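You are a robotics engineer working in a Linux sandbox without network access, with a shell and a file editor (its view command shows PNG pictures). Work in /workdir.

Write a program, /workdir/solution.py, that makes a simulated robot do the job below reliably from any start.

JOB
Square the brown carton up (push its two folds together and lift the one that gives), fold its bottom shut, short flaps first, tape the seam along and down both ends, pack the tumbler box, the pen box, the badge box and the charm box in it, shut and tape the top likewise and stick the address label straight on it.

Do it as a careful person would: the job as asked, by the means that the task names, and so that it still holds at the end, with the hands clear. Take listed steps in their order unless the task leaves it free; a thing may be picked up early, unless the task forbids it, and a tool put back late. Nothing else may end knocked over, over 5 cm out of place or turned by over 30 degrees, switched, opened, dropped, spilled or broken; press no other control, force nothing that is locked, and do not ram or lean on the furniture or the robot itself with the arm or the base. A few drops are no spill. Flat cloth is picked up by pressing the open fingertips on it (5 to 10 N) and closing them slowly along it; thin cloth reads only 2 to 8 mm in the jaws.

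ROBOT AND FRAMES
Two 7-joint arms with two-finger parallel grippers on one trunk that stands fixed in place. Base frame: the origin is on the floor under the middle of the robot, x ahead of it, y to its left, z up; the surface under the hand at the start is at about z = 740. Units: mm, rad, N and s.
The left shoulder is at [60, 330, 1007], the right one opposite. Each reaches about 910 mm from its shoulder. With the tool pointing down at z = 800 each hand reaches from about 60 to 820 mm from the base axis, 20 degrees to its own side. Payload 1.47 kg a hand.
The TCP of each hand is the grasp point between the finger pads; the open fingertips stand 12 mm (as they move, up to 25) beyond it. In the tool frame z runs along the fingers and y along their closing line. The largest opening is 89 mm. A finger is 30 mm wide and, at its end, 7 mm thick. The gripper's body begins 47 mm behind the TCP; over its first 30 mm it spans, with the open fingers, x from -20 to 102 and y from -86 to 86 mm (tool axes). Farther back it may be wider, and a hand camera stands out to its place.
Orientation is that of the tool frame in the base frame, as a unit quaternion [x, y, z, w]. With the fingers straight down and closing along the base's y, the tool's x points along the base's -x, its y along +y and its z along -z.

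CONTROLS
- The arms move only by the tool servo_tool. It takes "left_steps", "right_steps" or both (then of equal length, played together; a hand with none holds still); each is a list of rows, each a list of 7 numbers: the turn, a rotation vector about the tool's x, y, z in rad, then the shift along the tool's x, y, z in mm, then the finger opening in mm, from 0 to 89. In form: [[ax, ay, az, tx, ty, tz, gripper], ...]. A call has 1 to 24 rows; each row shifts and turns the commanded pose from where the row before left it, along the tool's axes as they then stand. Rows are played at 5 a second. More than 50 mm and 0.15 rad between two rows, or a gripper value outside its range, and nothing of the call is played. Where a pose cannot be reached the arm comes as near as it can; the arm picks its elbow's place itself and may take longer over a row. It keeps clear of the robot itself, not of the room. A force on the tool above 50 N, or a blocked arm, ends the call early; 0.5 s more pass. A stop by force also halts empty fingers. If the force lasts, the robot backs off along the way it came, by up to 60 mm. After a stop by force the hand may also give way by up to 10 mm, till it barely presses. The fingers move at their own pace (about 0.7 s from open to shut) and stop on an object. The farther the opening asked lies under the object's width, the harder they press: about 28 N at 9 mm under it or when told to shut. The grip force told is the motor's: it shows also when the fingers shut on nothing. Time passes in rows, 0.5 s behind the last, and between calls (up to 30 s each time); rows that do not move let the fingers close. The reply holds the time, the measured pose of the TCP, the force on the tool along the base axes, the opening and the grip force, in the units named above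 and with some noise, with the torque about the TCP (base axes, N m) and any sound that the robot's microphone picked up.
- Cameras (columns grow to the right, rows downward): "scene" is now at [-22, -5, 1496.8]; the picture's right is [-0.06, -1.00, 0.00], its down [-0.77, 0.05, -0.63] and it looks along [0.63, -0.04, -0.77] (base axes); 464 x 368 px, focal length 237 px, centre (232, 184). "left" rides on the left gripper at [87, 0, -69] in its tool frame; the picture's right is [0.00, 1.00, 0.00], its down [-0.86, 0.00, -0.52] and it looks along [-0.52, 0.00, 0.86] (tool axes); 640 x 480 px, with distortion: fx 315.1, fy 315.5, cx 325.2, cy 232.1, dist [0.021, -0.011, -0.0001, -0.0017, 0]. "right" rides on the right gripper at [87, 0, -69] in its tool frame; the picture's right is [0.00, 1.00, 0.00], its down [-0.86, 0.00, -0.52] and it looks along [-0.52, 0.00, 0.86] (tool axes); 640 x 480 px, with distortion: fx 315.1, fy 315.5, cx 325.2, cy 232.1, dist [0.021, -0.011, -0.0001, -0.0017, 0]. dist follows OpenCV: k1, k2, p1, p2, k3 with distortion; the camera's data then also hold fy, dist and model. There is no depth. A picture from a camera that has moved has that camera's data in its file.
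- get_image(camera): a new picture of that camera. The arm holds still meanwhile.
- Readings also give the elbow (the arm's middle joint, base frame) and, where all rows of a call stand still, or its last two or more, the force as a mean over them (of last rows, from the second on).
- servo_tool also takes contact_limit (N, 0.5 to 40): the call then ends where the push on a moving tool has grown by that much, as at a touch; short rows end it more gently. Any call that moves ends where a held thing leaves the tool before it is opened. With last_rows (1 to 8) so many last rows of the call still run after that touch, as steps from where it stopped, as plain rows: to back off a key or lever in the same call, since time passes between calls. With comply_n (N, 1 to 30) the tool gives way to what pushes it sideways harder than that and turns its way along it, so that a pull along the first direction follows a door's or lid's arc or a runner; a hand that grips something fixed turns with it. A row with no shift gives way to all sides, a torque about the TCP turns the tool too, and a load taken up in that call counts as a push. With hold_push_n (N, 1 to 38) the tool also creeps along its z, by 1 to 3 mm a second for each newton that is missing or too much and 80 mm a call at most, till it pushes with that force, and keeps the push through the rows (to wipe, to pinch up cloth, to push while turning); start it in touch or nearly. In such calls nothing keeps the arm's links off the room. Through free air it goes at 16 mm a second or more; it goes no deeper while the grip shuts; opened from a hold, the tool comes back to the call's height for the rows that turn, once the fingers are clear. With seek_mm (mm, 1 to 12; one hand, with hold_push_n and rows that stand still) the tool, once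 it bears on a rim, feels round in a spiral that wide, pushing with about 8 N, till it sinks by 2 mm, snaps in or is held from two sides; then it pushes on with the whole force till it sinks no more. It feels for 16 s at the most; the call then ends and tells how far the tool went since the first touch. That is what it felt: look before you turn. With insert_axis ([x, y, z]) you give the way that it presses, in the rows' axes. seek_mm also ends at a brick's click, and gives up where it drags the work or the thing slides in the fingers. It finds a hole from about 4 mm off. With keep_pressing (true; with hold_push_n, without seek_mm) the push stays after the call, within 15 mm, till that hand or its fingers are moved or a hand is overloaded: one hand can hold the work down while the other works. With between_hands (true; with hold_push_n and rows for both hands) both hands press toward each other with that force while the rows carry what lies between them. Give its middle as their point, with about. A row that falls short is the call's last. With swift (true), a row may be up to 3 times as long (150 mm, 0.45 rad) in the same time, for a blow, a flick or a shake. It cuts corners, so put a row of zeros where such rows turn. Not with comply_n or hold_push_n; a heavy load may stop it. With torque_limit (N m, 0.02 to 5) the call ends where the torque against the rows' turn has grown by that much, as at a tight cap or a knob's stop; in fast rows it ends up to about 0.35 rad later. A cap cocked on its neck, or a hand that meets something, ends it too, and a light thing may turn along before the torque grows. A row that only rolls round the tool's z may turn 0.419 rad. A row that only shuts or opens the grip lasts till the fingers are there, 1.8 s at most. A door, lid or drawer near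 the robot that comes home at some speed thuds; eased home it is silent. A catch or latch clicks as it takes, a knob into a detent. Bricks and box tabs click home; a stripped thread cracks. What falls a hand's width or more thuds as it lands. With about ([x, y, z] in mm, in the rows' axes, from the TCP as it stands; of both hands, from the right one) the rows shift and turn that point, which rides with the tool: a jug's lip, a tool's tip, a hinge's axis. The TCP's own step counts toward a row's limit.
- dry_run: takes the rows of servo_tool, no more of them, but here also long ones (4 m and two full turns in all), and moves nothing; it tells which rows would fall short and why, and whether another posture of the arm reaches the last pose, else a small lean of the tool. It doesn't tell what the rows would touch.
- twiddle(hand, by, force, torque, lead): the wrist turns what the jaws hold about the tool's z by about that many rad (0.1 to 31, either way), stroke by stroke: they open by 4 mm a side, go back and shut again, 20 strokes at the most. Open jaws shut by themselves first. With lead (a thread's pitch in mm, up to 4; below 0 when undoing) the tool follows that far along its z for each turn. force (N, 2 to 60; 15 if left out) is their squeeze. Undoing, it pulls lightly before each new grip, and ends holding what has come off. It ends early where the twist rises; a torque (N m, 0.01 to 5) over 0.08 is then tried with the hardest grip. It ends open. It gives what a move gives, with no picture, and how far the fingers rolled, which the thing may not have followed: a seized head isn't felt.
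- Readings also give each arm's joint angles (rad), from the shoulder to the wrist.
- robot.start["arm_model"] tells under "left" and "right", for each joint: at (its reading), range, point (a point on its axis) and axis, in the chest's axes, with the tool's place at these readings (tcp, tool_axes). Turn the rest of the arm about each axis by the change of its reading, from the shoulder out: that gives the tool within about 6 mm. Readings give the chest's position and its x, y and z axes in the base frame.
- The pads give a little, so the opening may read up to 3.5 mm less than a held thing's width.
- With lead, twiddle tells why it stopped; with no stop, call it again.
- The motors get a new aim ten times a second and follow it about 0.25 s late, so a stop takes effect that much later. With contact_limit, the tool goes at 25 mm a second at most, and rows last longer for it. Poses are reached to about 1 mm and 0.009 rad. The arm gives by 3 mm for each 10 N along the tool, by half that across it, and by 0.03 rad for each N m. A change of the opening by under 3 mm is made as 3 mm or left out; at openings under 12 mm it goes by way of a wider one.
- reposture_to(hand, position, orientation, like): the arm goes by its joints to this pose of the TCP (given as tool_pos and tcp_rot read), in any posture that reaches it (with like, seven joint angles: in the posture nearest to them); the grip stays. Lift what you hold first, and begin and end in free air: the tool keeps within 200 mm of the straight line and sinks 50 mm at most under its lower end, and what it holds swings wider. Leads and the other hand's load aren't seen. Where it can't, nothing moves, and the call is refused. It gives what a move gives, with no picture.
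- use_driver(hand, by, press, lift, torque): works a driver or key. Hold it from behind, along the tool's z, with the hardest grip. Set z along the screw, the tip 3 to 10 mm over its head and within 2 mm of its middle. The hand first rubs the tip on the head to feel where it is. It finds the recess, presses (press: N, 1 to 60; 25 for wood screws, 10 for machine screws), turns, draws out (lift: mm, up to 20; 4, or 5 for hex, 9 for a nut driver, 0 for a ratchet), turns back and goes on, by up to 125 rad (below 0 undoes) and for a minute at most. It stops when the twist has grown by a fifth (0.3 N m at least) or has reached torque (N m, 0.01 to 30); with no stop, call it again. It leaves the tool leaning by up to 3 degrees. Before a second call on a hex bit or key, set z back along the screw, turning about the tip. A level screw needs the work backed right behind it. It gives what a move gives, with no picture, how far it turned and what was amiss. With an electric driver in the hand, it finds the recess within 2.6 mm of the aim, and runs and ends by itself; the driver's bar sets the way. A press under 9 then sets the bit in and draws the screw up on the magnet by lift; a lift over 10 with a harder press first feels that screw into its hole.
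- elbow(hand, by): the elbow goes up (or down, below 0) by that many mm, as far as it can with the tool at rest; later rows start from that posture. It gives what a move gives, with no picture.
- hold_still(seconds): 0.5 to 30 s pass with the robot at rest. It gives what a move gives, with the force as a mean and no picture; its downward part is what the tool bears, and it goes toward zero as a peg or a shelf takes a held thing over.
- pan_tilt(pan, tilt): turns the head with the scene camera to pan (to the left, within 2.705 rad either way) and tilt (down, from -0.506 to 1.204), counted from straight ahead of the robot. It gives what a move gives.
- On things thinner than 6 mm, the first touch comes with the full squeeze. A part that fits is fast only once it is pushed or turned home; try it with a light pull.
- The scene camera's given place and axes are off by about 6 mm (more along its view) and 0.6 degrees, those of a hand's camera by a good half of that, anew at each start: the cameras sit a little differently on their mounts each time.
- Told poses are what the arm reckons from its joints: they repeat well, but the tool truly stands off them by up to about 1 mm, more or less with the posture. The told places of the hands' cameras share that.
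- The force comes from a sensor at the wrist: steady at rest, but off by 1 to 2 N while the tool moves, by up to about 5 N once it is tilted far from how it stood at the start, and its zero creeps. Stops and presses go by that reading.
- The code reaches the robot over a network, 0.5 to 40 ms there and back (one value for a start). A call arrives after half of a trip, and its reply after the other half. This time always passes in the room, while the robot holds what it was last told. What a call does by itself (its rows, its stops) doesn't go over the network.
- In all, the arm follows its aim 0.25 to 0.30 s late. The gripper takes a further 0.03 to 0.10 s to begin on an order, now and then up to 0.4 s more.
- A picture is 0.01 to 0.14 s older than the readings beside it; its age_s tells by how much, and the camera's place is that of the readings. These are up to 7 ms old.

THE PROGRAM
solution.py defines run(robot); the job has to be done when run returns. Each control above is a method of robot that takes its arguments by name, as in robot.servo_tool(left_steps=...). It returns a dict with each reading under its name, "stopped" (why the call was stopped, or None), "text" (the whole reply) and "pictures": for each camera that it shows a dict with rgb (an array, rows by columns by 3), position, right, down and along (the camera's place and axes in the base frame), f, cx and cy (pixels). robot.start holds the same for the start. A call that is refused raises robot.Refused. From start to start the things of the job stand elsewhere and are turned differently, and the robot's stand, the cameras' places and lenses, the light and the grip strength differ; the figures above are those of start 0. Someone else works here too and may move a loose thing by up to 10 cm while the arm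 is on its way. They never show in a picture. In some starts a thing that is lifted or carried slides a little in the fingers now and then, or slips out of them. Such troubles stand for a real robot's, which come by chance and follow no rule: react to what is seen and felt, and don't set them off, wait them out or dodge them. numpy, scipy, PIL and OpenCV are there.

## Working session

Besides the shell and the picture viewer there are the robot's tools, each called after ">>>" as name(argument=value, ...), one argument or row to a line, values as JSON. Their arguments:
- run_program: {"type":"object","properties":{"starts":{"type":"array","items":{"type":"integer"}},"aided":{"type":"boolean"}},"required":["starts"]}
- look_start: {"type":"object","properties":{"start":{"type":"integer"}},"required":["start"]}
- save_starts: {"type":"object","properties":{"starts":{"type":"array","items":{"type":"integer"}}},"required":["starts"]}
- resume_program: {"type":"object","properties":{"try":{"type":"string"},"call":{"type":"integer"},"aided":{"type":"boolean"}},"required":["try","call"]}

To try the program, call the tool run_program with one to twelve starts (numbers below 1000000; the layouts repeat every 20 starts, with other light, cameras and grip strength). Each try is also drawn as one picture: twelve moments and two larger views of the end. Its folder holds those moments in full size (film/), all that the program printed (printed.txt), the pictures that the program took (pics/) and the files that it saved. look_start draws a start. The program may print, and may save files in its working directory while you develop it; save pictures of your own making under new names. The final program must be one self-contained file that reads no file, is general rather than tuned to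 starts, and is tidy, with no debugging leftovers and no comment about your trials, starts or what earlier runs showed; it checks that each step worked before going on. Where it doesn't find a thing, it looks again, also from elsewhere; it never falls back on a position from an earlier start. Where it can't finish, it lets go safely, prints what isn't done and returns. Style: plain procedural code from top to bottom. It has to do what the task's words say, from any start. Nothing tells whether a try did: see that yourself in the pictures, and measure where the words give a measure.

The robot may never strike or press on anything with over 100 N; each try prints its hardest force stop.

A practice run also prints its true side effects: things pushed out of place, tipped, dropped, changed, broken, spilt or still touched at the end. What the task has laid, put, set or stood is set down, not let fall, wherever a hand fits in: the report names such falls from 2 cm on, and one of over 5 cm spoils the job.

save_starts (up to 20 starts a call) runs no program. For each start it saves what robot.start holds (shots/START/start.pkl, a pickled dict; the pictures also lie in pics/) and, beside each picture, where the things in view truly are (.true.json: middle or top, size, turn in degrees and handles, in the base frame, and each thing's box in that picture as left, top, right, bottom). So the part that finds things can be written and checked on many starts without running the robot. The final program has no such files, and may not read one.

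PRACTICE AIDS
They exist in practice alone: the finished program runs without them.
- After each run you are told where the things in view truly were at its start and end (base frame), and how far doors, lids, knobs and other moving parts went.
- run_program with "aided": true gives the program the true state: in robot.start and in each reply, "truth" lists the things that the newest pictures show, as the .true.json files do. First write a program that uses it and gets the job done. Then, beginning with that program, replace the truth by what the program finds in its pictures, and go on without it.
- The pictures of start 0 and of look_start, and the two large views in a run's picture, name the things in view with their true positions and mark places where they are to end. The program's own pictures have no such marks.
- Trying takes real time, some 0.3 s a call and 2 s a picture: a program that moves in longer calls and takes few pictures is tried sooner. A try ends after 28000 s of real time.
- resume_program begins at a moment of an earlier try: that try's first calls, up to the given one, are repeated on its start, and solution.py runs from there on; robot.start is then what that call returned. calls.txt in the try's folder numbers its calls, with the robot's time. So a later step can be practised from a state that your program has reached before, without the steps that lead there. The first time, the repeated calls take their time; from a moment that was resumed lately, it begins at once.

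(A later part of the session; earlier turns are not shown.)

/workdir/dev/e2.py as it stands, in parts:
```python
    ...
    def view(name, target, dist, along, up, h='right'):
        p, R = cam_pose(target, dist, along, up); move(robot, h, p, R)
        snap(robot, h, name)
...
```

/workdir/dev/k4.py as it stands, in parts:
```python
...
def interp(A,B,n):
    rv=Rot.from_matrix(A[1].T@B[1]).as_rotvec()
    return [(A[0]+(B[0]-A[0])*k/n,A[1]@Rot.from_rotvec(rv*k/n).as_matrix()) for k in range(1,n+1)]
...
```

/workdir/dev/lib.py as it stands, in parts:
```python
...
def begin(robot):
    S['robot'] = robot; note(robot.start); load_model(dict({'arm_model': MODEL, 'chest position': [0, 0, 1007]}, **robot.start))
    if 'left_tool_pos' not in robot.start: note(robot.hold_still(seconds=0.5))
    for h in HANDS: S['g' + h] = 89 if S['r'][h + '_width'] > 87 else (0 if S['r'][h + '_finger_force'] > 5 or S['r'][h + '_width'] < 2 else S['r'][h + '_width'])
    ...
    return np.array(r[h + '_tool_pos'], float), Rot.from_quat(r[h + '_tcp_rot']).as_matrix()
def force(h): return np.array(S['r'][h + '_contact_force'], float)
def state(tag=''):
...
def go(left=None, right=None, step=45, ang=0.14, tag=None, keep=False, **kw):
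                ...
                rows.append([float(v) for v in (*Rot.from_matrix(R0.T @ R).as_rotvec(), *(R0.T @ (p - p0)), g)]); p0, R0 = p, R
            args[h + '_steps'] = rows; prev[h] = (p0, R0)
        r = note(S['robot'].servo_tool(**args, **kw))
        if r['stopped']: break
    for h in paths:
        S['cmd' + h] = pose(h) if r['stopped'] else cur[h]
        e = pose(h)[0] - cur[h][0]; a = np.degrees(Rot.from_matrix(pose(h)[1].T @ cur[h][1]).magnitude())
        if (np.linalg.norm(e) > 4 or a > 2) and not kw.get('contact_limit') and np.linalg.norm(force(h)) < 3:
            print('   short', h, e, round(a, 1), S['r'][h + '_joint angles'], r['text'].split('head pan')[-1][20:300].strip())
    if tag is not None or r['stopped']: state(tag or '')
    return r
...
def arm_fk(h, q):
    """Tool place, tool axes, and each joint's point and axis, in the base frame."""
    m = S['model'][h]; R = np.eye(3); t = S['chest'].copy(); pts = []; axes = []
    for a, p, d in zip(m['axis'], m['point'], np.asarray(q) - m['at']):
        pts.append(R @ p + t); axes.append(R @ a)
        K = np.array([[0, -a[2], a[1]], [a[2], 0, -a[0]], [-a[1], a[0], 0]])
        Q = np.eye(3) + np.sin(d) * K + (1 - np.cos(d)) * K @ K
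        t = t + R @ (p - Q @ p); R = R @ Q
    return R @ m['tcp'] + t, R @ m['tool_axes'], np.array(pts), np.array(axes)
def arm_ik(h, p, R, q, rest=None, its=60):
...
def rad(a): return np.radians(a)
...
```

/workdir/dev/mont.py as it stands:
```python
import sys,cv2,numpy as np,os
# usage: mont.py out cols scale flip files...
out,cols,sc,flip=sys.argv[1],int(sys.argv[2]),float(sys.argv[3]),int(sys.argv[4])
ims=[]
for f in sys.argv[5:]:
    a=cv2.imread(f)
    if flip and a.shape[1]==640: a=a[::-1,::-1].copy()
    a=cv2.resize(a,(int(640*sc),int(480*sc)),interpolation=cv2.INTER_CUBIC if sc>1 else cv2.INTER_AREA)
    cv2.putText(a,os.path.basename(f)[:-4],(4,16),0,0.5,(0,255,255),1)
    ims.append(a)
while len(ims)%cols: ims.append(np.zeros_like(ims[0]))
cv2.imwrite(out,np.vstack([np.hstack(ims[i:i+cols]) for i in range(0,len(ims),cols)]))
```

```bash
mkdir -p /workdir/src; cd /workdir/src; cat > p1_motion.py <<'EOF'
"""Makes up the order carton, packs it, tapes it and labels it.

Units are mm, N, s and degrees (joints in rad). A pose is (place of the TCP, tool axes, finger opening).
A step that cannot be finished raises RuntimeError with the reason.
"""
import cv2
import numpy as np
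from scipy.spatial.transform import Rotation

X, Y, Z = np.eye(3)
HANDS = ('left', 'right')
SIDE = {'left': 1, 'right': -1}
TABLE = 740
EASY_POSTURE = np.array([0.6, -0.3, -0.4, 2.0, -0.2, 1.3, 0.0])

state = {}      # the robot, its last readings and what each hand was last told
things = {}     # name -> upright block on the table: place 'at', heading 'turn' and 'size'


# ---------------------------------------------------------------- geometry

def sin(angle):
    return np.sin(np.radians(angle))


def cos(angle):
    return np.cos(np.radians(angle))


def unit(vector):
    return np.asarray(vector, float) / np.linalg.norm(vector)


def heading(angle):
    return np.array([cos(angle), sin(angle), 0.0])


def bearing(vector):
    return np.degrees(np.arctan2(vector[1], vector[0]))


def wrap(angle, period=360):
    return (angle + period / 2) % period - period / 2


def spin(axis, angle):
    return Rotation.from_rotvec(unit(axis) * np.radians(angle)).as_matrix()


def frame(along, camera_side):
    """Tool axes with the fingers along one direction and the camera toward another."""
    z = unit(along)
    x = unit(camera_side - z * (camera_side @ z))
    return np.column_stack([x, np.cross(z, x), z])


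def point(place, height):
    return np.array([place[0], place[1], height], float)


def block(place, turn, size):
    return {'at': point(place, TABLE), 'turn': turn, 'size': np.array(size, float)}


def finger_length(opening):
    """How far the fingertips stand beyond the TCP."""
    return np.interp(opening, [0, 30, 45, 60, 75, 89], [25, 24.3, 23, 21, 17.5, 12])


def tips_at(place, axes, opening):
    return place - finger_length(opening) * axes[:, 2], axes, opening


def tips_on(place, normal, axes, opening):
    """The pose in which the fingertips, their middle over a place, just touch a face with that normal."""
    stand_off = 15 * abs(normal @ axes[:, 0]) + (7 + opening / 2) * abs(normal @ axes[:, 1])
    return tips_at(place + stand_off * normal, axes, opening)


def shifted(pose, by):
    return (pose[0] + by, *pose[1:])


def opened(pose, opening):
    return pose[0], pose[1], opening


def between(start, goal, count):
    turn = Rotation.from_matrix(start[1].T @ goal[1]).as_rotvec()
    return [(start[0] + (goal[0] - start[0]) * k / count,
             start[1] @ Rotation.from_rotvec(turn * k / count).as_matrix(), goal[2]) for k in range(1, count + 1)]


def apart(one, other):
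    """Distance and angle between two poses."""
    return np.linalg.norm(one[0] - other[0]), np.degrees(Rotation.from_matrix(one[1].T @ other[1]).magnitude())


def rows_needed(start, goal, step, twist):
    distance, angle = apart(start, goal)
    return int(max(distance / step, angle / twist)) + 1


def filled_in(path):
    poses = [path[0]]
    for start, goal in zip(path, path[1:]):
        poses += between(start, goal, rows_needed(start, goal, 40, 8))
    return poses


# ---------------------------------------------------------------- room to move

def hand_points(opening, load=()):
    """Points on the skin of the hand and of what it carries, in tool axes."""
    tip, half = finger_length(opening), opening / 2
    parts = [((-15, 15), (half, half + 8), (tip - 22, tip)), ((-15, 15), (half, half + 16), (tip - 42, tip - 22)),
             ((-15, 15), (0, half + 42), (-47, -33)), ((-30, 30), (0, 52), (-150, -47)),
             ((30, 105), (0, 16), (-95, -62)), ((-58, -30), (0, 25), (-115, -80)), ((-40, 40), (0, 40), (-285, -150))]
    points = []
    for part in parts:
        ticks = [np.linspace(low, high, int((high - low) / 28) + 2) for low, high in part]
        points.append(np.stack(np.meshgrid(*ticks), -1).reshape(-1, 3))
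    points = np.vstack(points)
    return np.vstack([points, points * [1, -1, 1], np.reshape(load, (-1, 3))])


def gaps(points, blocks):
    """The distance of each point from the nearest block, below 0 inside."""
    nearest = np.full(points.shape[:-1], 999.0)
    for thing in blocks:
        along, offset = heading(thing['turn']), points - thing['at']
        outside = np.stack([abs(offset @ along) - thing['size'][0] / 2,
                            abs(offset @ np.cross(Z, along)) - thing['size'][1] / 2, offset[..., 2] - thing['size'][2]])
        nearest = np.minimum(nearest, np.linalg.norm(np.maximum(outside, 0), axis=0) + np.minimum(outside.max(0), 0))
    return nearest


def others(*names):
    return [thing for name, thing in things.items() if name not in names]


def clearance(poses, blocks, load=()):
    return min(gaps(place + hand_points(opening, load) @ axes.T, blocks).min() for place, axes, opening in poses)


# ---------------------------------------------------------------- the arms' joints

def arm_chain(hand, postures):
    """Tool place, tool axes, joint places and joint axes for each row of joint angles."""
    model = state['model'][hand]
    axes, origin = np.tile(np.eye(3), (len(postures), 1, 1)), np.tile(state['chest'], (len(postures), 1))
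    places, directions = [], []
    for axis, place, angle in zip(model['axis'], model['point'], (postures - model['at']).T[:, :, None, None]):
        places.append(axes @ place + origin)
        directions.append(axes @ axis)
        skew = np.cross(np.eye(3), unit(axis))
        axes = axes @ (np.eye(3) + np.sin(angle) * skew + (1 - np.cos(angle)) * (skew @ skew))
        origin = places[-1] - axes @ place
    return axes @ model['tcp'] + origin, axes @ model['tool_axes'].T, np.stack(places, 1), np.stack(directions, 1)


def solve_arm(hand, pose, postures, rounds):
    """Draws each posture to the pose by the least change; gives the postures, their misses and joint places."""
    limits = state['model'][hand]['range']
    for _ in range(rounds):
        place, axes, joints, directions = arm_chain(hand, postures)
        error = np.c_[(pose[0] - place) / 300, np.cross(axes, pose[1], axisa=1, axisb=0).sum(1) / 2]
        jacobian = np.concatenate([np.cross(directions, place[:, None] - joints) / 300, directions], 2)
        normal = jacobian.transpose(0, 2, 1) @ jacobian + 1e-3 * np.eye(6)
        change = (jacobian @ np.linalg.solve(normal, error[..., None]))[..., 0]
        change *= np.minimum(1, 0.4 / (1e-9 + abs(change).max(1)))[:, None]
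        postures = np.clip(postures + change, *limits.T)
    place, axes, joints, _ = arm_chain(hand, postures)
    return postures, np.linalg.norm(pose[0] - place, axis=1) + 100 * np.linalg.norm(axes - pose[1], axis=(1, 2)), joints


def ease(hand, postures, path):
    """How well the arm follows a path from each posture: about its least margin to a joint limit, in rad."""
    low, high = state['model'][hand]['range'].T
    score = np.full(len(postures), 0.5)
    for pose in filled_in(path):
        after, miss, joints = solve_arm(hand, pose, postures, 3)
        forearm = np.linspace(joints[:, 3], joints[:, 5], 5)
        score = np.min([score, np.minimum(after - low, high - after).min(1) - np.maximum(0, miss - 2) / 10,
                        0.9 - abs(after - postures).max(1), (joints[:, 3, 2] - 880) / 300,
                        (gaps(forearm, others()).min(0) - 50) / 100], axis=0)
        postures = after
    return score


def postures_for(hand, path, count=120):
    """Postures at the start of a path, each with its ease."""
    seeds = np.random.default_rng(0).uniform(-1, 1, (count, 7)) * [1.2, 0.8, 1.2, 0.6, 2.8, 1.5, 2.8]
    postures, miss, _ = solve_arm(hand, path[0], EASY_POSTURE + seeds, 30)
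    postures = postures[miss < 2]
    return postures, ease(hand, postures, path) if len(postures) else np.zeros(0)


def reachable(hand, path):
    if any(stretch(hand, pose) > 730 for pose in path):
        return False
    return max(postures_for(hand, path, 40)[1], default=0) > 0.15


def shoulder(hand):
    return state['chest'] + state['model'][hand]['point'][0]


def stretch(hand, pose):
    """The distance of the wrist from the shoulder."""
    return np.linalg.norm(pose[0] - 247 * pose[1][:, 2] - shoulder(hand))


# ---------------------------------------------------------------- readings and moves

def note(reply):
    state['readings'].update(reply)
    return reply


def reading(hand, name):
    return np.array(state['readings'][hand + '_' + name], float)


def measured(hand):
    return reading(hand, 'tool_pos'), Rotation.from_quat(reading(hand, 'tcp_rot')).as_matrix(), state['aim'][hand][2]


def aim(hand):
    return state['aim'][hand]


def force(hand):
    return reading(hand, 'contact_force')


def wait(seconds):
    note(state['robot'].hold_still(seconds=seconds))


def begin(robot):
    state.update(robot=robot, readings=dict(robot.start), chest=np.array(robot.start['chest position'], float),
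                 aim={hand: (None, None, 89) for hand in HANDS}, load={hand: () for hand in HANDS}, sounds=[])
    state['model'] = {hand: {key: np.array(value, float) for key, value in robot.start['arm_model'][hand].items()}
                      for hand in HANDS}
    state['aim'] = {hand: measured(hand) for hand in HANDS}


def move(paths, step=40, twist=7.5, **limits):
    """Takes one hand or both through their lists of poses. Gives why it was stopped, or None."""
    poses = {hand: [aim(hand)] for hand in paths}
    for goals in zip(*paths.values()):
        count = max(rows_needed(poses[hand][-1], goal, step, twist) for hand, goal in zip(paths, goals))
        for hand, goal in zip(paths, goals):
            poses[hand] += between(poses[hand][-1], goal, count)
    for first in range(0, min(map(len, poses.values())) - 1, 24):
        rows = {}
        for hand in paths:
            part = poses[hand][first:first + 25]
            rows[hand + '_steps'] = [np.r_[Rotation.from_matrix(a[1].T @ b[1]).as_rotvec(), a[1].T @ (b[0] - a[0]),
                                           b[2]].tolist() for a, b in zip(part, part[1:])]
            state['aim'][hand] = part[-1]
        reply = note(state['robot'].servo_tool(**rows, **limits))
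        state['sounds'].append(reply['text'].partition('heard')[2])
        if reply['stopped']:
            state['aim'] = {hand: measured(hand) for hand in HANDS}
            return reply['stopped']
        for hand in paths:
            distance, angle = apart(aim(hand), measured(hand))
            if max(distance, 2 * angle) > 10 + 3 * np.linalg.norm(force(hand)):
                state['aim'][hand] = measured(hand)
                return 'the %s arm fell short' % hand
    return None


def go(hand, *path, **options):
    return move({hand: path}, **options)


def set_jaws(hand, opening):
    if go(hand, opened(aim(hand), opening)):
        go(hand, opened(aim(hand), opening))


def raised(hand, pose, height):
    """The pose lifted to a height, and drawn toward the shoulder as far as the arm's length demands."""
    pose = shifted(pose, max(0, height - pose[0][2]) * Z)
    for _ in range(40):
        if stretch(hand, pose) > 670:
            pose = shifted(pose, 10 * unit(point(shoulder(hand) - pose[0] + 247 * pose[1][:, 2], 0)))
    return pose


def way_over(hand, start, goal):
    """The lowest way from one pose to another that keeps the hand and its load off everything."""
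    load = state['load'][hand]
    room = min(25, clearance([start, goal], others(), load) - 2)
    way = [start, goal]
    for height in range(880, 1240, 50):
        if clearance(filled_in(way), others(), load) >= room:
            break
        way = [start, raised(hand, start, height), opened(raised(hand, goal, height), goal[2]), goal]
    return way


def swing_room(hand, posture):
    """The hand's least clearance while the joints turn evenly to a posture."""
    places, axes, _, _ = arm_chain(hand, np.linspace(reading(hand, 'joint angles'), posture, 16))
    return clearance([(place, axis, 89) for place, axis in zip(places, axes)], others(), state['load'][hand])


def change_posture(hand, path):
    """High above the table, swings the arm into a posture from which it can follow the path."""
    height = TABLE + max(170, things['carton']['size'][2] if 'carton' in things else 0) + 100
    height = max(height, TABLE + 100 + np.linalg.norm(np.reshape(state['load'][hand], (-1, 3)), axis=1).max(initial=0))
    if aim(hand)[0][2] < height - 30:
        go(hand, raised(hand, aim(hand), height))
    here = reading(hand, 'joint angles')
    home = (np.array([380, 400 * SIDE[hand], height]), *path[0][1:])
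    entries = [raised(hand, path[0], height), raised(hand, home, height)]
    for entry in entries[::-1] if len(state['load'][hand]) else entries:
        way = way_over(hand, entry, path[0])
        postures, scores = postures_for(hand, way + path[1:])
        costs = 0.03 * abs(postures - here).sum(1) + 0.05 * abs(postures - EASY_POSTURE)[:, :4].sum(1) - scores
        for index in [i for i in np.argsort(costs) if scores[i] > 0.05][:25]:
            if swing_room(hand, postures[index]) < 35:
                continue
            try:
                reply = note(state['robot'].reposture_to(hand=hand, position=entry[0].tolist(), like=postures[index].tolist(),
                                                         orientation=Rotation.from_matrix(entry[1]).as_quat().tolist()))
            except state['robot'].Refused:
                continue
            state['aim'][hand] = measured(hand)
            return reply['stopped'] or go(hand, *way)
    raise RuntimeError('the %s arm finds no posture for its next move' % hand)


def travel(hand, *path):
    """Brings the hand through free air to the first pose of a path, in a posture that can follow the rest.

    Gives why it was stopped, or None.
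    """
    path, stopped = list(path), 'short'
    way = way_over(hand, aim(hand), path[0])
    here = reading(hand, 'joint angles')[None]
    if ease(hand, here, way + path[1:])[0] > 0.12:
        stopped = go(hand, *way[1:])
        if not stopped and ease(hand, reading(hand, 'joint angles')[None], path)[0] < 0.08:
            stopped = 'short'
    if stopped and 'short' in stopped:
        stopped = change_posture(hand, path)
    return stopped


def park(hand):
    """Takes the hand to its own side, out of the other's way and out of the head camera's view."""
    place = np.array([330, 520 * SIDE[hand] - 60, 1020.0])
    travel(hand, (place, frame(-Z + 0.4 * X, heading(-60 * SIDE[hand])), aim(hand)[2]))
EOF
cat > d0_debug.py <<'EOF'


# ---------------------------------------------------------------- development only
import json, time
np.set_printoptions(precision=1, suppress=True, linewidth=200)
LOG = open('log.txt', 'w')
def log(*a):
    print('%.0f' % state['readings'].get('clock', 0), *a, file=LOG, flush=True)
def save(camera, name):
    c = state['robot'].get_image(camera=camera)['pictures'][camera]
    cv2.imwrite(name + '.png', c['rgb'][..., ::-1])
    json.dump({k: (v.tolist() if hasattr(v, 'tolist') else v) for k, v in c.items() if k != 'rgb'}, open(name + '.json', 'w'))
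_move, _change_posture = move, change_posture
def move(paths, *a, **k):
    import sys
    r = _move(paths, *a, **k); f = sys._getframe(1)
    while f.f_code.co_name in ('go', 'move', '<lambda>'): f = f.f_back
    log(f.f_code.co_name, *['%s %s F%s w%.0f' % (h[0], measured(h)[0].round().astype(int), force(h), reading(h, 'width')) for h in paths], state['sounds'][-1].strip()[:40], (r or '')[:70])
    if r and 'short' in r: log('   joints', [reading(h, 'joint angles').round(2).tolist() for h in paths], [p[-1][0] for p in paths.values()])
    return r
def change_posture(hand, path):
    log('change posture', hand, reading(hand, 'joint angles'))
    r = _change_posture(hand, path); log('   now', reading(hand, 'joint angles')); return r
EOF
python3 - <<'EOF'
import json,glob
out={}
for s in range(20):
    T={}
    for f in glob.glob('/workdir/shots/%d/pics/*.true.json'%s):
        for t in json.load(open(f))['things']: T[t['name']]=t
    print(s, [ (T[n]['centre'],T[n]['yaw']) for n in ('address label','label block') if n in T])
EOF
python3 - <<'EOF'
import pickle
d=pickle.load(open('/workdir/shots/0/start.pkl','rb')); print({k:(v if k not in('pictures','arm_model','text') else type(v)) for k,v in d.items()}); print({k:v for k,v in d['pictures']['left'].items() if k!='rgb'}); print(d['text'][-600:])
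EOF
```

```text
0 [([650.0, 75.0, 830.0], -90.0), ([650.0, 75.0, 785.0], -90.0)]
1 [([731.0, 95.0, 830.0], -93.0)]
2 [([569.0, 124.0, 830.0], -101.0), ([569.0, 124.0, 785.0], -101.0)]
3 [([705.0, 17.0, 830.0], -108.0), ([705.0, 17.0, 785.0], -108.0)]
4 [([750.0, 25.0, 830.0], -90.0), ([750.0, 25.0, 785.0], -90.0)]
5 [([571.0, 189.0, 830.0], -78.0), ([571.0, 189.0, 785.0], -78.0)]
6 [([732.0, 224.0, 830.0], -92.0), ([732.0, 224.0, 785.0], -92.0)]
7 [([750.0, 75.0, 830.0], -90.0), ([750.0, 75.0, 785.0], -90.0)]
8 [([700.0, 175.0, 830.0], -90.0), ([700.0, 175.0, 785.0], -90.0)]
9 [([643.0, 30.0, 830.0], -97.0), ([643.0, 30.0, 785.0], -97.0)]
10 [([740.0, 105.0, 830.0], -107.0), ([740.0, 105.0, 785.0], -107.0)]
11 [([600.0, 75.0, 830.0], -90.0), ([600.0, 75.0, 785.0], -90.0)]
12 [([667.0, 34.0, 830.0], -115.0)]
13 [([670.0, 49.0, 830.0], -90.0), ([670.0, 49.0, 785.0], -90.0)]
14 [([800.0, 75.0, 830.0], -90.0)]
15 [([650.0, 125.0, 830.0], -90.0), ([650.0, 125.0, 785.0], -90.0)]
16 [([703.0, 60.0, 830.0], -94.0), ([703.0, 60.0, 785.0], -94.0)]
17 [([700.0, 25.0, 830.0], -90.0), ([700.0, 25.0, 785.0], -90.0)]
18 [([856.0, 118.0, 830.0], -93.0)]
19 [([706.0, 63.0, 830.0], -107.0), ([706.0, 63.0, 785.0], -107.0)]
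{'stopped': None, 'text': <class 'str'>, 'clock': 0.0, 'left_tool_pos': [379.4, 96.5, 1072.5], 'left_tcp_rot': [0.001, 1.0, 0.0, 0.0], 'left_contact_force': [0.0, 0.0, 0.0], 'left_torque': [0.0, 0.0, 0.0], 'left_width': 88.8, 'left_finger_force': 0.1, 'left_joint angles': [0.881, -0.29, -0.213, 2.03, -0.061, 1.396, -2.456], 'left_elbow': [47.0, 363.8, 1302.0], 'right_tool_pos': [391.3, -247.0, 1049.4], 'right_tcp_rot': [0.001, 1.0, 0.0, 0.0], 'right_contact_force': [0.0, 0.0, 0.0], 'right_torque': [0.0, 0.0, 0.0], 'right_width': 88.8, 'right_finger_force': 0.0, 'right_joint angles': [1.3, -0.724, -0.757, 2.222, -0.475, 1.499, -2.419], 'right_elbow': [50.0, -499.1, 1252.2], 'chest position': [-0.1, -0.1, 1006.9], 'chest axes': [[1.0, -0.0002, 0.0], [0.0002, 1.0, 0.0], [0.0, 0.0, 1.0]], 'head pan, tilt': [-0.063, 0.883], 'pictures': <class 'dict'>, 'arm_model': <class 'dict'>}
{'position': array([ 292.6,   96.2, 1141.2]), 'right': array([4.e-04, 1.e+00, 4.e-04]), 'down': array([ 8.554e-01, -6.000e-04,  5.180e-01]), 'along': array([ 5.180e-01,  1.000e-04, -8.554e-01]), 'f': 315.1, 'cx': 325.2, 'cy': 232.1, 'fy': 315.5, 'dist': array([ 0.021 , -0.011 , -0.0001, -0.0017,  0.    ]), 'model': 'radial', 'age_s': 0.018}
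que: [0.0, 0.0, 0.0]
left_width: 88.8
left_finger_force: 0.1
left_joint angles: [0.881, -0.29, -0.213, 2.03, -0.061, 1.396, -2.456]
left_elbow: [47.0, 363.8, 1302.0]
right_tool_pos: [391.3, -247.0, 1049.4]
right_tcp_rot: [0.001, 1.0, 0.0, 0.0]
right_contact_force: [0.0, 0.0, 0.0]
right_torque: [0.0, 0.0, 0.0]
right_width: 88.8
right_finger_force: 0.0
right_joint angles: [1.3, -0.724, -0.757, 2.222, -0.475, 1.499, -2.419]
right_elbow: [50.0, -499.1, 1252.2]
chest position: [-0.1, -0.1, 1006.9]
chest axes: [[1.0, -0.0002, 0.0], [0.0002, 1.0, 0.0], [0.0, 0.0, 1.0]]
head pan, tilt: [-0.063, 0.883]
```

```bash
cd /workdir/src; cat > t1.py <<'EOF'
LAY = {0:(440,-245,650,75),1:(564,-275,731,95),2:(392,-230,569,124),3:(605,-352,705,17),5:(415,-151,571,189),6:(585,-130,732,224),9:(506,-330,643,30),12:(414,-348,667,34),13:(386,-298,670,49),18:(633,-187,856,118)}
def viewpoint(target, distance, side, tilt):
    axes = frame(heading(side) * sin(tilt + 24) - Z * cos(tilt + 24), heading(side))
    return target - distance * (heading(side) * sin(tilt) - Z * cos(tilt)) - axes @ [87, 0, -69], axes, 89
def look(hand, target, distance, tilt, name, side=None):
    side = bearing(target - shoulder(hand)) if side is None else side
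    while stretch(hand, viewpoint(target, distance, side, tilt)) > 680: tilt += 5
    travel(hand, viewpoint(target, distance, side, tilt)); save(hand, name)
def run(robot):
    begin(robot)
    c = robot.start['pictures']['scene']; key = round(float(robot.start['left_tool_pos'][0]))
    cx, cy, lx, ly = LAY[KEYS[key]]
    things['label'] = block((lx, ly), 0, (120, 120, 92))
    for h in HANDS: park(h)
    save('scene', 's0')
    a = cv2.cvtColor(robot.get_image(camera='scene')['pictures']['scene']['rgb'], cv2.COLOR_RGB2HSV)
    v, u = np.nonzero((abs(a[..., 0].astype(int) - 110) < 10) & (a[..., 1] > 90) & (np.arange(464) > 280)[None] & (np.arange(368) > 140)[:, None])
    d = np.array(c['along']) + (u.mean() - c['cx']) / c['f'] * np.array(c['right']) + (v.mean() - c['cy']) / c['f'] * np.array(c['down'])
    gun = c['position'] + d * (770 - c['position'][2]) / d[2]
    look('right', gun + 40 * X, 330, 0, 'gun')
    look('right', point((cx, cy), 750), 450, 0, 'flat'); park('right')
    look('left', point((lx, ly), 820), 260, 35, 'label', 0)
    look('left', point((lx, ly), 820), 260, 0, 'label2')
    look('left', point((lx - 100, ly + 30), 760), 450, 0, 'boxes')
    if KEYS[key] == 0:
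        look('left', point((lx, ly), 790), 260, 65, 'label3', -90); park('left')
        look('right', point((474, -591), 770), 260, 55, 'gun2', 90); look('right', point((474, -591), 770), 330, 50, 'gun3', 0)
        park('right'); p = aim('right')
        rows = [[0, 0, 0, 45, 0, 25, 89]] * 14
        print(robot.servo_tool(right_steps=rows)['text'][:900])
        r = robot.servo_tool(right_steps=[[0, 0, 0, -20, 0, 0, 89]]); print(r['right_tool_pos'])
EOF
python3 - <<'EOF'
import pickle
K={round(pickle.load(open('/workdir/shots/%d/start.pkl'%s,'rb'))['left_tool_pos'][0]):s for s in (0,1,2,3,5,6,9,12,13,18)}
print(K); open('/workdir/src/t1.py','a').write('KEYS=%r\n'%K)
EOF
cat > mk.sh <<'EOF'
#!/bin/bash
cd /workdir/src; cat "$@" > ../solution.py; python3 -m py_compile ../solution.py; python3 undefined.py ../solution.py; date
EOF
cat > undefined.py <<'EOF'
import sys, ast, builtins
src = open(sys.argv[1]).read(); tree = ast.parse(src)
def bound(node):
    out = set()
    for n in ast.walk(node):
        if isinstance(n, ast.Name) and isinstance(n.ctx, ast.Store): out.add(n.id)
        elif isinstance(n, ast.FunctionDef): out.add(n.name)
        elif isinstance(n, ast.arg): out.add(n.arg)
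        elif isinstance(n, ast.alias): out.add((n.asname or n.name).split('.')[0])
        elif isinstance(n, ast.ExceptHandler) and n.name: out.add(n.name)
    return out
top = set(dir(builtins)); funcs = set()
for n in tree.body:
    if isinstance(n, ast.FunctionDef): top.add(n.name); funcs.add(n.name)
    else: top |= bound(n)
used = set()
for n in tree.body:
    loc = bound(n) if isinstance(n, ast.FunctionDef) else set()
    for m in ast.walk(n):
        if isinstance(m, ast.Name) and isinstance(m.ctx, ast.Load):
            used.add(m.id)
            if m.id not in top | loc: print('undefined', m.id, 'line', m.lineno)
        if isinstance(m, ast.Call) and isinstance(m.func, ast.Name) and m.func.id in funcs and m.func.id in loc - {getattr(n, 'name', '')}: print('shadowed', m.func.id, 'line', m.lineno)
if len(sys.argv) > 2: print('unused', sorted(top - set(dir(builtins)) - used))
EOF
chmod +x mk.sh; ./mk.sh p1_motion.py d0_debug.py t1.py
```

```text
{379: 0, 476: 1, 438: 2, 462: 3, 381: 5, 409: 6, 454: 9, 376: 12, 383: 13, 412: 18}
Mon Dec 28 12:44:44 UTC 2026
```

>>> run_program(
  starts=[0,2,3,6,12,18],
)

```text
start 0: the program crashed; ended at 50 s after 28 calls; force stops 0; side effects: none; picture: runs/031_start0/film.png
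truly, at the start (base frame, mm): brown carton middle [440.0, -160.0, 742.0], turned -90.0 degrees; tumbler box middle [538.0, 242.0, 768.0], turned -148.0 degrees; brown carton inside top [395.0, -160.0, 828.0], turned -90.0 degrees; pen box middle [388.0, 87.0, 752.0], turned -77.0 degrees; badge box middle [618.0, -77.0, 755.0], turned 21.0 degrees; charm box middle [511.0, 8.0, 752.0], turned 122.0 degrees; address label middle [650.0, 75.0, 830.0], turned -90.0 degrees; brown carton back bottom flap middle [346.0, -330.0, 752.0], turned to 0.0 degrees (shut 90.0, open 0.0); brown carton back wall middle [440.0, -330.0, 752.0], turned to 178.0 degrees (shut 90.0, open 0.0); brown carton front bottom flap middle [346.0, -160.0, 742.0], turned to 0.0 degrees (shut 90.0, open 0.0); brown carton left bottom flap middle [350.0, -125.0, 749.0], turned to 0.0 degrees (shut 90.0, open 0.0); brown carton left wall middle [440.0, -125.0, 749.0], turned to 2.0 degrees (shut 90.0, open 0.0); brown carton back top flap middle [534.0, -330.0, 752.0], turned to 0.0 degrees (shut 90.0, open 0.0); brown carton front top flap middle [534.0, -160.0, 742.0], turned to 0.0 degrees (shut 90.0, open 0.0); brown carton left top flap middle [530.0, -125.0, 749.0], turned to 0.0 degrees (shut 90.0, open 0.0); label block middle [650.0, 75.0, 785.0], turned -90.0 degrees
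truly, at the end (base frame, mm): brown carton middle [442.0, -160.0, 742.0], turned -90.0 degrees; tumbler box middle [538.0, 242.0, 768.0], turned -148.0 degrees; brown carton inside top [397.0, -160.0, 828.0], turned -90.0 degrees; pen box middle [388.0, 87.0, 752.0], turned -77.0 degrees; badge box middle [618.0, -77.0, 755.0], turned 21.0 degrees; charm box middle [511.0, 8.0, 752.0], turned 122.0 degrees; address label middle [650.0, 75.0, 830.0], turned -90.0 degrees; blue tape gun middle [474.0, -591.0, 769.0], turned 10.0 degrees; brown carton right bottom flap middle [352.0, -365.0, 745.0], turned to -0.0 degrees (shut 90.0, open 0.0); brown carton right wall middle [442.0, -365.0, 745.0], turned to 2.0 degrees (shut 90.0, open 0.0); brown carton back bottom flap middle [348.0, -330.0, 752.0], turned to 0.0 degrees (shut 90.0, open 0.0); brown carton back wall middle [442.0, -330.0, 752.0], turned to 178.0 degrees (shut 90.0, open 0.0); brown carton back top flap middle [535.0, -330.0, 752.0], turned to 0.0 degrees (shut 90.0, open 0.0)
truly, parts that move: brown carton back bottom flap turns from 90 (shut) to 0 (open) degrees: 0 at the start, 0 to 0 on the way, 0 at the end; brown carton back wall turns from 90 (shut) to 0 (open) degrees: 178 at the start, 178 to 178 on the way, 178 at the end; brown carton front bottom flap turns from 90 (shut) to 0 (open) degrees: 0 at the start, 0 to 0 on the way, 0 at the end; brown carton left bottom flap turns from 90 (shut) to 0 (open) degrees: 0 at the start, 0 to 0 on the way, 0 at the end; brown carton left wall turns from 90 (shut) to 0 (open) degrees: 2 at the start, 2 to 2 on the way, 2 at the end; brown carton back top flap turns from 90 (shut) to 0 (open) degrees: 0 at the start, 0 to 0 on the way, 0 at the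 end; brown carton front top flap turns from 90 (shut) to 0 (open) degrees: 0 at the start, 0 to 0 on the way, 0 at the end; brown carton left top flap turns from 90 (shut) to 0 (open) degrees: 0 at the start, 0 to 0 on the way, 0 at the end
Traceback (most recent call last):
  File "solution.py", line 411, in run
    print(robot.servo_tool(right_steps=rows)['text'][:900])
          ~~~~~~~~~~~~~~~~^^^^^^^^^^^^^^^^^^
Refused: row 1 steps farther than a row can; nothing moved

start 2: the program ran to its end; ended at 27 s after 18 calls; force stops 0; side effects: none; picture: runs/031_start2/film.png
truly, at the start (base frame, mm): brown carton middle [377.0, -146.0, 742.0], turned -80.0 degrees; tumbler box middle [634.0, 247.0, 768.0], turned 172.0 degrees; brown carton inside top [334.0, -154.0, 828.0], turned -80.0 degrees; pen box middle [684.0, 108.0, 752.0], turned 92.0 degrees; badge box middle [381.0, 69.0, 755.0], turned -114.0 degrees; charm box middle [569.0, -4.0, 752.0], turned -94.0 degrees; address label middle [569.0, 124.0, 830.0], turned -101.0 degrees; label block middle [569.0, 124.0, 785.0], turned -101.0 degrees; brown carton back wall middle [407.0, -313.0, 752.0], turned to 178.0 degrees (shut 90.0, open 0.0); brown carton left wall middle [371.0, -112.0, 749.0], turned to 2.0 degrees (shut 90.0, open 0.0); brown carton left top flap middle [460.0, -96.0, 749.0], turned to 0.0 degrees (shut 90.0, open 0.0); brown carton back top flap middle [499.0, -297.0, 752.0], turned to 0.0 degrees (shut 90.0, open 0.0); brown carton front top flap middle [470.0, -130.0, 742.0], turned to 0.0 degrees (shut 90.0, open 0.0); brown carton back bottom flap middle [314.0, -330.0, 752.0], turned to 0.0 degrees (shut 90.0, open 0.0); brown carton front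 bottom flap middle [285.0, -162.0, 742.0], turned to 0.0 degrees (shut 90.0, open 0.0); brown carton left bottom flap middle [283.0, -127.0, 749.0], turned to 0.0 degrees (shut 90.0, open 0.0)
truly, at the end (base frame, mm): brown carton middle [377.0, -146.0, 742.0], turned -80.0 degrees; tumbler box middle [634.0, 247.0, 768.0], turned 172.0 degrees; brown carton inside top [334.0, -154.0, 828.0], turned -80.0 degrees; pen box middle [684.0, 108.0, 752.0], turned 92.0 degrees; badge box middle [381.0, 69.0, 755.0], turned -114.0 degrees; charm box middle [569.0, -4.0, 752.0], turned -94.0 degrees; address label middle [569.0, 124.0, 830.0], turned -101.0 degrees; blue tape gun middle [536.0, -523.0, 769.0], turned -5.0 degrees; brown carton right bottom flap middle [324.0, -364.0, 745.0], turned to -0.0 degrees (shut 90.0, open 0.0); label block middle [569.0, 124.0, 785.0], turned -101.0 degrees; brown carton back bottom flap middle [314.0, -330.0, 752.0], turned to 0.0 degrees (shut 90.0, open 0.0); brown carton right wall middle [413.0, -348.0, 745.0], turned to 2.0 degrees (shut 90.0, open 0.0); brown carton back wall middle [407.0, -313.0, 752.0], turned to 178.0 degrees (shut 90.0, open 0.0); brown carton back top flap middle [499.0, -297.0, 752.0], turned to 0.0 degrees (shut 90.0, open 0.0)
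truly, parts that move: brown carton back wall turns from 90 (shut) to 0 (open) degrees: 178 at the start, 178 to 178 on the way, 178 at the end; brown carton left wall turns from 90 (shut) to 0 (open) degrees: 2 at the start, 2 to 2 on the way, 2 at the end; brown carton left top flap turns from 90 (shut) to 0 (open) degrees: 0 at the start, 0 to 0 on the way, 0 at the end; brown carton back top flap turns from 90 (shut) to 0 (open) degrees: 0 at the start, 0 to 0 on the way, 0 at the end; brown carton front top flap turns from 90 (shut) to 0 (open) degrees: 0 at the start, 0 to 0 on the way, 0 at the end; brown carton back bottom flap turns from 90 (shut) to 0 (open) degrees: 0 at the start, 0 to 0 on the way, 0 at the end; brown carton front bottom flap turns from 90 (shut) to 0 (open) degrees: 0 at the start, 0 to 0 on the way, 0 at the end; brown carton left bottom flap turns from 90 (shut) to 0 (open) degrees: 0 at the start, 0 to 0 on the way, 0 at the end

start 3: the program ran to its end; ended at 28 s after 16 calls; force stops 0; side effects: none; picture: runs/031_start3/film.png
truly, at the start (base frame, mm): brown carton middle [521.0, -339.0, 742.0], turned -9.0 degrees; tumbler box middle [607.0, 193.0, 768.0], turned 175.0 degrees; brown carton inside top [514.0, -383.0, 828.0], turned -9.0 degrees; pen box middle [525.0, -36.0, 752.0], turned -20.0 degrees; badge box middle [538.0, 88.0, 755.0], turned 104.0 degrees; charm box middle [678.0, -153.0, 752.0], turned -145.0 degrees; address label middle [705.0, 17.0, 830.0], turned -108.0 degrees; brown carton left bottom flap middle [472.0, -423.0, 749.0], turned to 0.0 degrees (shut 90.0, open 0.0); brown carton left wall middle [486.0, -334.0, 749.0], turned to 2.0 degrees (shut 90.0, open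 0.0); brown carton front bottom flap middle [506.0, -432.0, 742.0], turned to 0.0 degrees (shut 90.0, open 0.0); brown carton left top flap middle [500.0, -245.0, 749.0], turned to 0.0 degrees (shut 90.0, open 0.0); label block middle [705.0, 17.0, 785.0], turned -108.0 degrees; brown carton front top flap middle [536.0, -247.0, 742.0], turned to 0.0 degrees (shut 90.0, open 0.0); brown carton back bottom flap middle [674.0, -459.0, 752.0], turned to 0.0 degrees (shut 90.0, open 0.0); brown carton back wall middle [689.0, -366.0, 752.0], turned to 178.0 degrees (shut 90.0, open 0.0); brown carton back top flap middle [703.0, -273.0, 752.0], turned to 0.0 degrees (shut 90.0, open 0.0)
truly, at the end (base frame, mm): brown carton middle [521.0, -339.0, 742.0], turned -9.0 degrees; tumbler box middle [607.0, 193.0, 768.0], turned 175.0 degrees; brown carton inside top [514.0, -383.0, 828.0], turned -9.0 degrees; pen box middle [525.0, -36.0, 752.0], turned -20.0 degrees; badge box middle [538.0, 88.0, 755.0], turned 104.0 degrees; charm box middle [678.0, -153.0, 752.0], turned -145.0 degrees; address label middle [705.0, 17.0, 830.0], turned -108.0 degrees; brown carton left bottom flap middle [472.0, -423.0, 749.0], turned to 0.0 degrees (shut 90.0, open 0.0); brown carton front bottom flap middle [506.0, -432.0, 742.0], turned to 0.0 degrees (shut 90.0, open 0.0); label block middle [705.0, 17.0, 785.0], turned -108.0 degrees; brown carton left wall middle [486.0, -334.0, 749.0], turned to 2.0 degrees (shut 90.0, open 0.0)
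truly, parts that move: brown carton left bottom flap turns from 90 (shut) to 0 (open) degrees: 0 at the start, 0 to 0 on the way, 0 at the end; brown carton left wall turns from 90 (shut) to 0 (open) degrees: 2 at the start, 2 to 2 on the way, 2 at the end; brown carton front bottom flap turns from 90 (shut) to 0 (open) degrees: 0 at the start, 0 to 0 on the way, 0 at the end; brown carton left top flap turns from 90 (shut) to 0 (open) degrees: 0 at the start, 0 to 0 on the way, 0 at the end; brown carton front top flap turns from 90 (shut) to 0 (open) degrees: 0 at the start, 0 to 0 on the way, 0 at the end; brown carton back bottom flap turns from 90 (shut) to 0 (open) degrees: 0 at the start, 0 to 0 on the way, 0 at the end; brown carton back wall turns from 90 (shut) to 0 (open) degrees: 178 at the start, 178 to 178 on the way, 178 at the end; brown carton back top flap turns from 90 (shut) to 0 (open) degrees: 0 at the start, 0 to 0 on the way, 0 at the end

start 6: the program ran to its end; ended at 25 s after 17 calls; force stops 0; side effects: none; picture: runs/031_start6/film.png
truly, at the start (base frame, mm): brown carton middle [601.0, -47.0, 742.0], turned -101.0 degrees; tumbler box middle [744.0, 351.0, 768.0], turned 173.0 degrees; brown carton inside top [558.0, -39.0, 828.0], turned -101.0 degrees; pen box middle [644.0, 120.0, 752.0], turned -2.0 degrees; badge box middle [557.0, 224.0, 755.0], turned 156.0 degrees; charm box middle [797.0, 14.0, 752.0], turned -64.0 degrees; address label middle [732.0, 224.0, 830.0], turned -92.0 degrees; brown carton back bottom flap middle [477.0, -196.0, 752.0], turned to 0.0 degrees (shut 90.0, open 0.0); brown carton front bottom flap middle [509.0, -29.0, 742.0], turned to 0.0 degrees (shut 90.0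, open 0.0); brown carton left bottom flap middle [520.0, 4.0, 749.0], turned to 0.0 degrees (shut 90.0, open 0.0); brown carton back wall middle [570.0, -214.0, 752.0], turned to 178.0 degrees (shut 90.0, open 0.0); brown carton left wall middle [608.0, -13.0, 749.0], turned to 2.0 degrees (shut 90.0, open 0.0); label block middle [732.0, 224.0, 785.0], turned -92.0 degrees
truly, at the end (base frame, mm): brown carton middle [601.0, -47.0, 742.0], turned -101.0 degrees; tumbler box middle [744.0, 351.0, 768.0], turned 173.0 degrees; brown carton inside top [558.0, -39.0, 828.0], turned -101.0 degrees; pen box middle [644.0, 120.0, 752.0], turned -2.0 degrees; badge box middle [557.0, 224.0, 755.0], turned 156.0 degrees; charm box middle [797.0, 14.0, 752.0], turned -64.0 degrees; address label middle [732.0, 224.0, 830.0], turned -92.0 degrees; label block middle [732.0, 224.0, 785.0], turned -92.0 degrees; blue tape gun middle [605.0, -498.0, 769.0], turned -12.0 degrees; brown carton left bottom flap middle [520.0, 4.0, 749.0], turned to 0.0 degrees (shut 90.0, open 0.0)
truly, parts that move: brown carton back bottom flap turns from 90 (shut) to 0 (open) degrees: 0 at the start, 0 to 0 on the way, 0 at the end; brown carton front bottom flap turns from 90 (shut) to 0 (open) degrees: 0 at the start, 0 to 0 on the way, 0 at the end; brown carton left bottom flap turns from 90 (shut) to 0 (open) degrees: 0 at the start, 0 to 0 on the way, 0 at the end; brown carton back wall turns from 90 (shut) to 0 (open) degrees: 178 at the start, 178 to 178 on the way, 178 at the end; brown carton left wall turns from 90 (shut) to 0 (open) degrees: 2 at the start, 2 to 2 on the way, 2 at the end; brown carton back top flap turns from 90 (shut) to 0 (open) degrees: 0 at the start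, 0 to 0 on the way, 0 at the end; brown carton right top flap turns from 90 (shut) to 0 (open) degrees: -0 at the start, -0 to -0 on the way, -0 at the end; brown carton right wall turns from 90 (shut) to 0 (open) degrees: 2 at the start, 2 to 2 on the way, 2 at the end

start 12: the program ran to its end; ended at 26 s after 16 calls; force stops 0; side effects: none; picture: runs/031_start12/film.png
truly, at the start (base frame, mm): brown carton middle [423.0, -263.0, 742.0], turned -96.0 degrees; tumbler box middle [545.0, 240.0, 768.0], turned -172.0 degrees; brown carton inside top [378.0, -258.0, 828.0], turned -96.0 degrees; pen box middle [418.0, -17.0, 752.0], turned 27.0 degrees; badge box middle [517.0, 133.0, 755.0], turned 150.0 degrees; charm box middle [645.0, -147.0, 752.0], turned -173.0 degrees; address label middle [667.0, 34.0, 830.0], turned -115.0 degrees; brown carton back top flap middle [498.0, -441.0, 752.0], turned to 0.0 degrees (shut 90.0, open 0.0); brown carton back wall middle [405.0, -432.0, 752.0], turned to 178.0 degrees (shut 90.0, open 0.0); brown carton front top flap middle [516.0, -272.0, 742.0], turned to 0.0 degrees (shut 90.0, open 0.0); brown carton left top flap middle [516.0, -237.0, 749.0], turned to 0.0 degrees (shut 90.0, open 0.0); brown carton left wall middle [426.0, -228.0, 749.0], turned to 2.0 degrees (shut 90.0, open 0.0); brown carton back bottom flap middle [312.0, -422.0, 752.0], turned to 0.0 degrees (shut 90.0, open 0.0); brown carton front bottom flap middle [329.0, -253.0, 742.0], turned to 0.0 degrees (shut 90.0, open 0.0); brown carton left bottom flap middle [337.0, -218.0, 749.0], turned to 0.0 degrees (shut 90.0, open 0.0); leaflet middle [810.0, -302.0, 873.0], turned -90.0 degrees
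truly, at the end (base frame, mm): brown carton middle [423.0, -263.0, 742.0], turned -96.0 degrees; tumbler box middle [545.0, 240.0, 768.0], turned -172.0 degrees; brown carton inside top [378.0, -258.0, 828.0], turned -96.0 degrees; pen box middle [418.0, -17.0, 752.0], turned 27.0 degrees; badge box middle [517.0, 133.0, 755.0], turned 150.0 degrees; charm box middle [645.0, -147.0, 752.0], turned -173.0 degrees; address label middle [667.0, 34.0, 830.0], turned -115.0 degrees; brown carton back bottom flap middle [312.0, -422.0, 752.0], turned to 0.0 degrees (shut 90.0, open 0.0); brown carton back wall middle [405.0, -432.0, 752.0], turned to 178.0 degrees (shut 90.0, open 0.0); brown carton back top flap middle [498.0, -441.0, 752.0], turned to 0.0 degrees (shut 90.0, open 0.0); label block middle [667.0, 34.0, 785.0], turned -115.0 degrees; blue tape gun middle [568.0, -650.0, 769.0], turned 3.0 degrees; brown carton front bottom flap middle [329.0, -253.0, 742.0], turned to 0.0 degrees (shut 90.0, open 0.0)
truly, parts that move: brown carton back top flap turns from 90 (shut) to 0 (open) degrees: 0 at the start, 0 to 0 on the way, 0 at the end; brown carton back wall turns from 90 (shut) to 0 (open) degrees: 178 at the start, 178 to 178 on the way, 178 at the end; brown carton front top flap turns from 90 (shut) to 0 (open) degrees: 0 at the start, 0 to 0 on the way, 0 at the end; brown carton left top flap turns from 90 (shut) to 0 (open) degrees: 0 at the start, 0 to 0 on the way, 0 at the end; brown carton left wall turns from 90 (shut) to 0 (open) degrees: 2 at the start, 2 to 2 on the way, 2 at the end; brown carton back bottom flap turns from 90 (shut) to 0 (open) degrees: 0 at the start, 0 to 0 on the way, 0 at the end; brown carton front bottom flap turns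 from 90 (shut) to 0 (open) degrees: 0 at the start, 0 to 0 on the way, 0 at the end; brown carton left bottom flap turns from 90 (shut) to 0 (open) degrees: 0 at the start, 0 to 0 on the way, 0 at the end

start 18: the program ran to its end; ended at 27 s after 16 calls; force stops 0; side effects: none; picture: runs/031_start18/film.png
truly, at the start (base frame, mm): brown carton middle [601.0, -108.0, 742.0], turned -68.0 degrees; tumbler box middle [532.0, 254.0, 768.0], turned 177.0 degrees; brown carton inside top [560.0, -125.0, 828.0], turned -68.0 degrees; pen box middle [529.0, 57.0, 752.0], turned 1.0 degrees; badge box middle [779.0, 246.0, 755.0], turned -36.0 degrees; charm box middle [590.0, 148.0, 752.0], turned -179.0 degrees; address label middle [856.0, 118.0, 830.0], turned -93.0 degrees; brown carton left bottom flap middle [505.0, -109.0, 749.0], turned to 0.0 degrees (shut 90.0, open 0.0); brown carton front bottom flap middle [514.0, -143.0, 742.0], turned to 0.0 degrees (shut 90.0, open 0.0); brown carton left wall middle [588.0, -75.0, 749.0], turned to 2.0 degrees (shut 90.0, open 0.0); brown carton back bottom flap middle [577.0, -301.0, 752.0], turned to 0.0 degrees (shut 90.0, open 0.0); brown carton left top flap middle [672.0, -42.0, 749.0], turned to 0.0 degrees (shut 90.0, open 0.0)
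truly, at the end (base frame, mm): brown carton middle [601.0, -108.0, 742.0], turned -68.0 degrees; tumbler box middle [532.0, 254.0, 768.0], turned 177.0 degrees; brown carton inside top [560.0, -125.0, 828.0], turned -68.0 degrees; pen box middle [529.0, 57.0, 752.0], turned 1.0 degrees; badge box middle [779.0, 246.0, 755.0], turned -36.0 degrees; charm box middle [590.0, 148.0, 752.0], turned -179.0 degrees; address label middle [856.0, 118.0, 830.0], turned -93.0 degrees; label block middle [856.0, 118.0, 785.0], turned -93.0 degrees; brown carton left top flap middle [672.0, -42.0, 749.0], turned to 0.0 degrees (shut 90.0, open 0.0); brown carton front top flap middle [689.0, -73.0, 742.0], turned to 0.0 degrees (shut 90.0, open 0.0); brown carton left wall middle [588.0, -75.0, 749.0], turned to 2.0 degrees (shut 90.0, open 0.0); blue tape gun middle [675.0, -512.0, 769.0], turned 31.0 degrees
truly, parts that move: brown carton left bottom flap turns from 90 (shut) to 0 (open) degrees: 0 at the start, 0 to 0 on the way, 0 at the end; brown carton front bottom flap turns from 90 (shut) to 0 (open) degrees: 0 at the start, 0 to 0 on the way, 0 at the end; brown carton left wall turns from 90 (shut) to 0 (open) degrees: 2 at the start, 2 to 2 on the way, 2 at the end; brown carton back bottom flap turns from 90 (shut) to 0 (open) degrees: 0 at the start, 0 to 0 on the way, 0 at the end; brown carton left top flap turns from 90 (shut) to 0 (open) degrees: 0 at the start, 0 to 0 on the way, 0 at the end; brown carton back wall turns from 90 (shut) to 0 (open) degrees: 178 at the start, 178 to 178 on the way, 178 at the end; brown carton back top flap turns from 90 (shut) to 0 (open) degrees: 0 at the start, 0 to 0 on the way, 0 at the end; brown carton right bottom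 flap turns from 90 (shut) to 0 (open) degrees: -0 at the start, -0 to -0 on the way, -0 at the end
```

```bash
cd /workdir/runs; grep -h "short\|stop\|posture" 031_start*/log.txt | head -30; python3 ../dev/mont.py ../tmp/a.png 4 0.5 0 $(for s in 0 2 6 18; do echo 031_start$s/{s0,flat,gun,boxes}.png; done)
python3 ../dev/mont.py ../tmp/b.png 3 0.75 0 031_start0/{label,label2,label3,gun,gun2,gun3}.png 031_start{2,12,18}/label.png
```

```text
22 change posture left [-1.7  0.5  2.3  2.1 -0.5  1.   0.4]
28 change_posture l [650 242 811] F[ 0.6 -0.6  0.1] w89  
31 change posture right [ 0.4 -1.2 -0.9  2.4 -0.8  1.3 -1.2]
39 change_posture r [ 475 -463  853] F[-0.4 -0.8  0.1] w89  stopped in row 7 (right hand): the arm was blocked (hand on something 
39 change posture right [ 0.4  0.8 -0.2  2.1 -1.3  1.8  2.8]
40 change_posture r [ 474 -463 1010] F[-0.3 -0.8  0.1] w89  
47 change_posture r [ 264 -591  878] F[-1.  -0.5  0.4] w89  
4 change posture right [-1.1 -0.3  0.8  2.   0.3  1.4  2.8]
11 change_posture r [ 330 -580 1020] F[-0.1  0.2  0.4] w89  
18 change posture left [-0.2 -1.  -0.3  2.7 -0.1  1.  -1.4]
23 change_posture l [720 118 922] F[-1.9  2.4 -1. ] w89  
15 change posture left [-0.2 -1.  -0.3  2.7 -0.1  1.  -1.4]
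20 change_posture l [434 124 922] F[-0.5  0.8  2.4] w89  
20 change posture left [ 0.8  0.1  0.3  2.7  1.3 -0.9 -0.3]
21 change_posture l [ 434  124 1010] F[-0.7  0.8  2.5] w89  
25 change_posture l [520 143 981] F[ 0.4 -0.3  1.3] w89  
4 change posture right [-1.  -0.6  0.7  2.3  0.4  1.4  2.6]
11 change_posture r [ 330 -580 1020] F[ 0.3  0.  -0.1] w89  
19 change posture left [-0.3  0.3  0.8  2.5  0.7 -0.8 -0.5]
20 change_posture l [ 597  224 1010] F[-0.1  0.2 -0.3] w89  
23 change_posture l [681 233 981] F[-0.1 -0.1 -0.2] w89  
```

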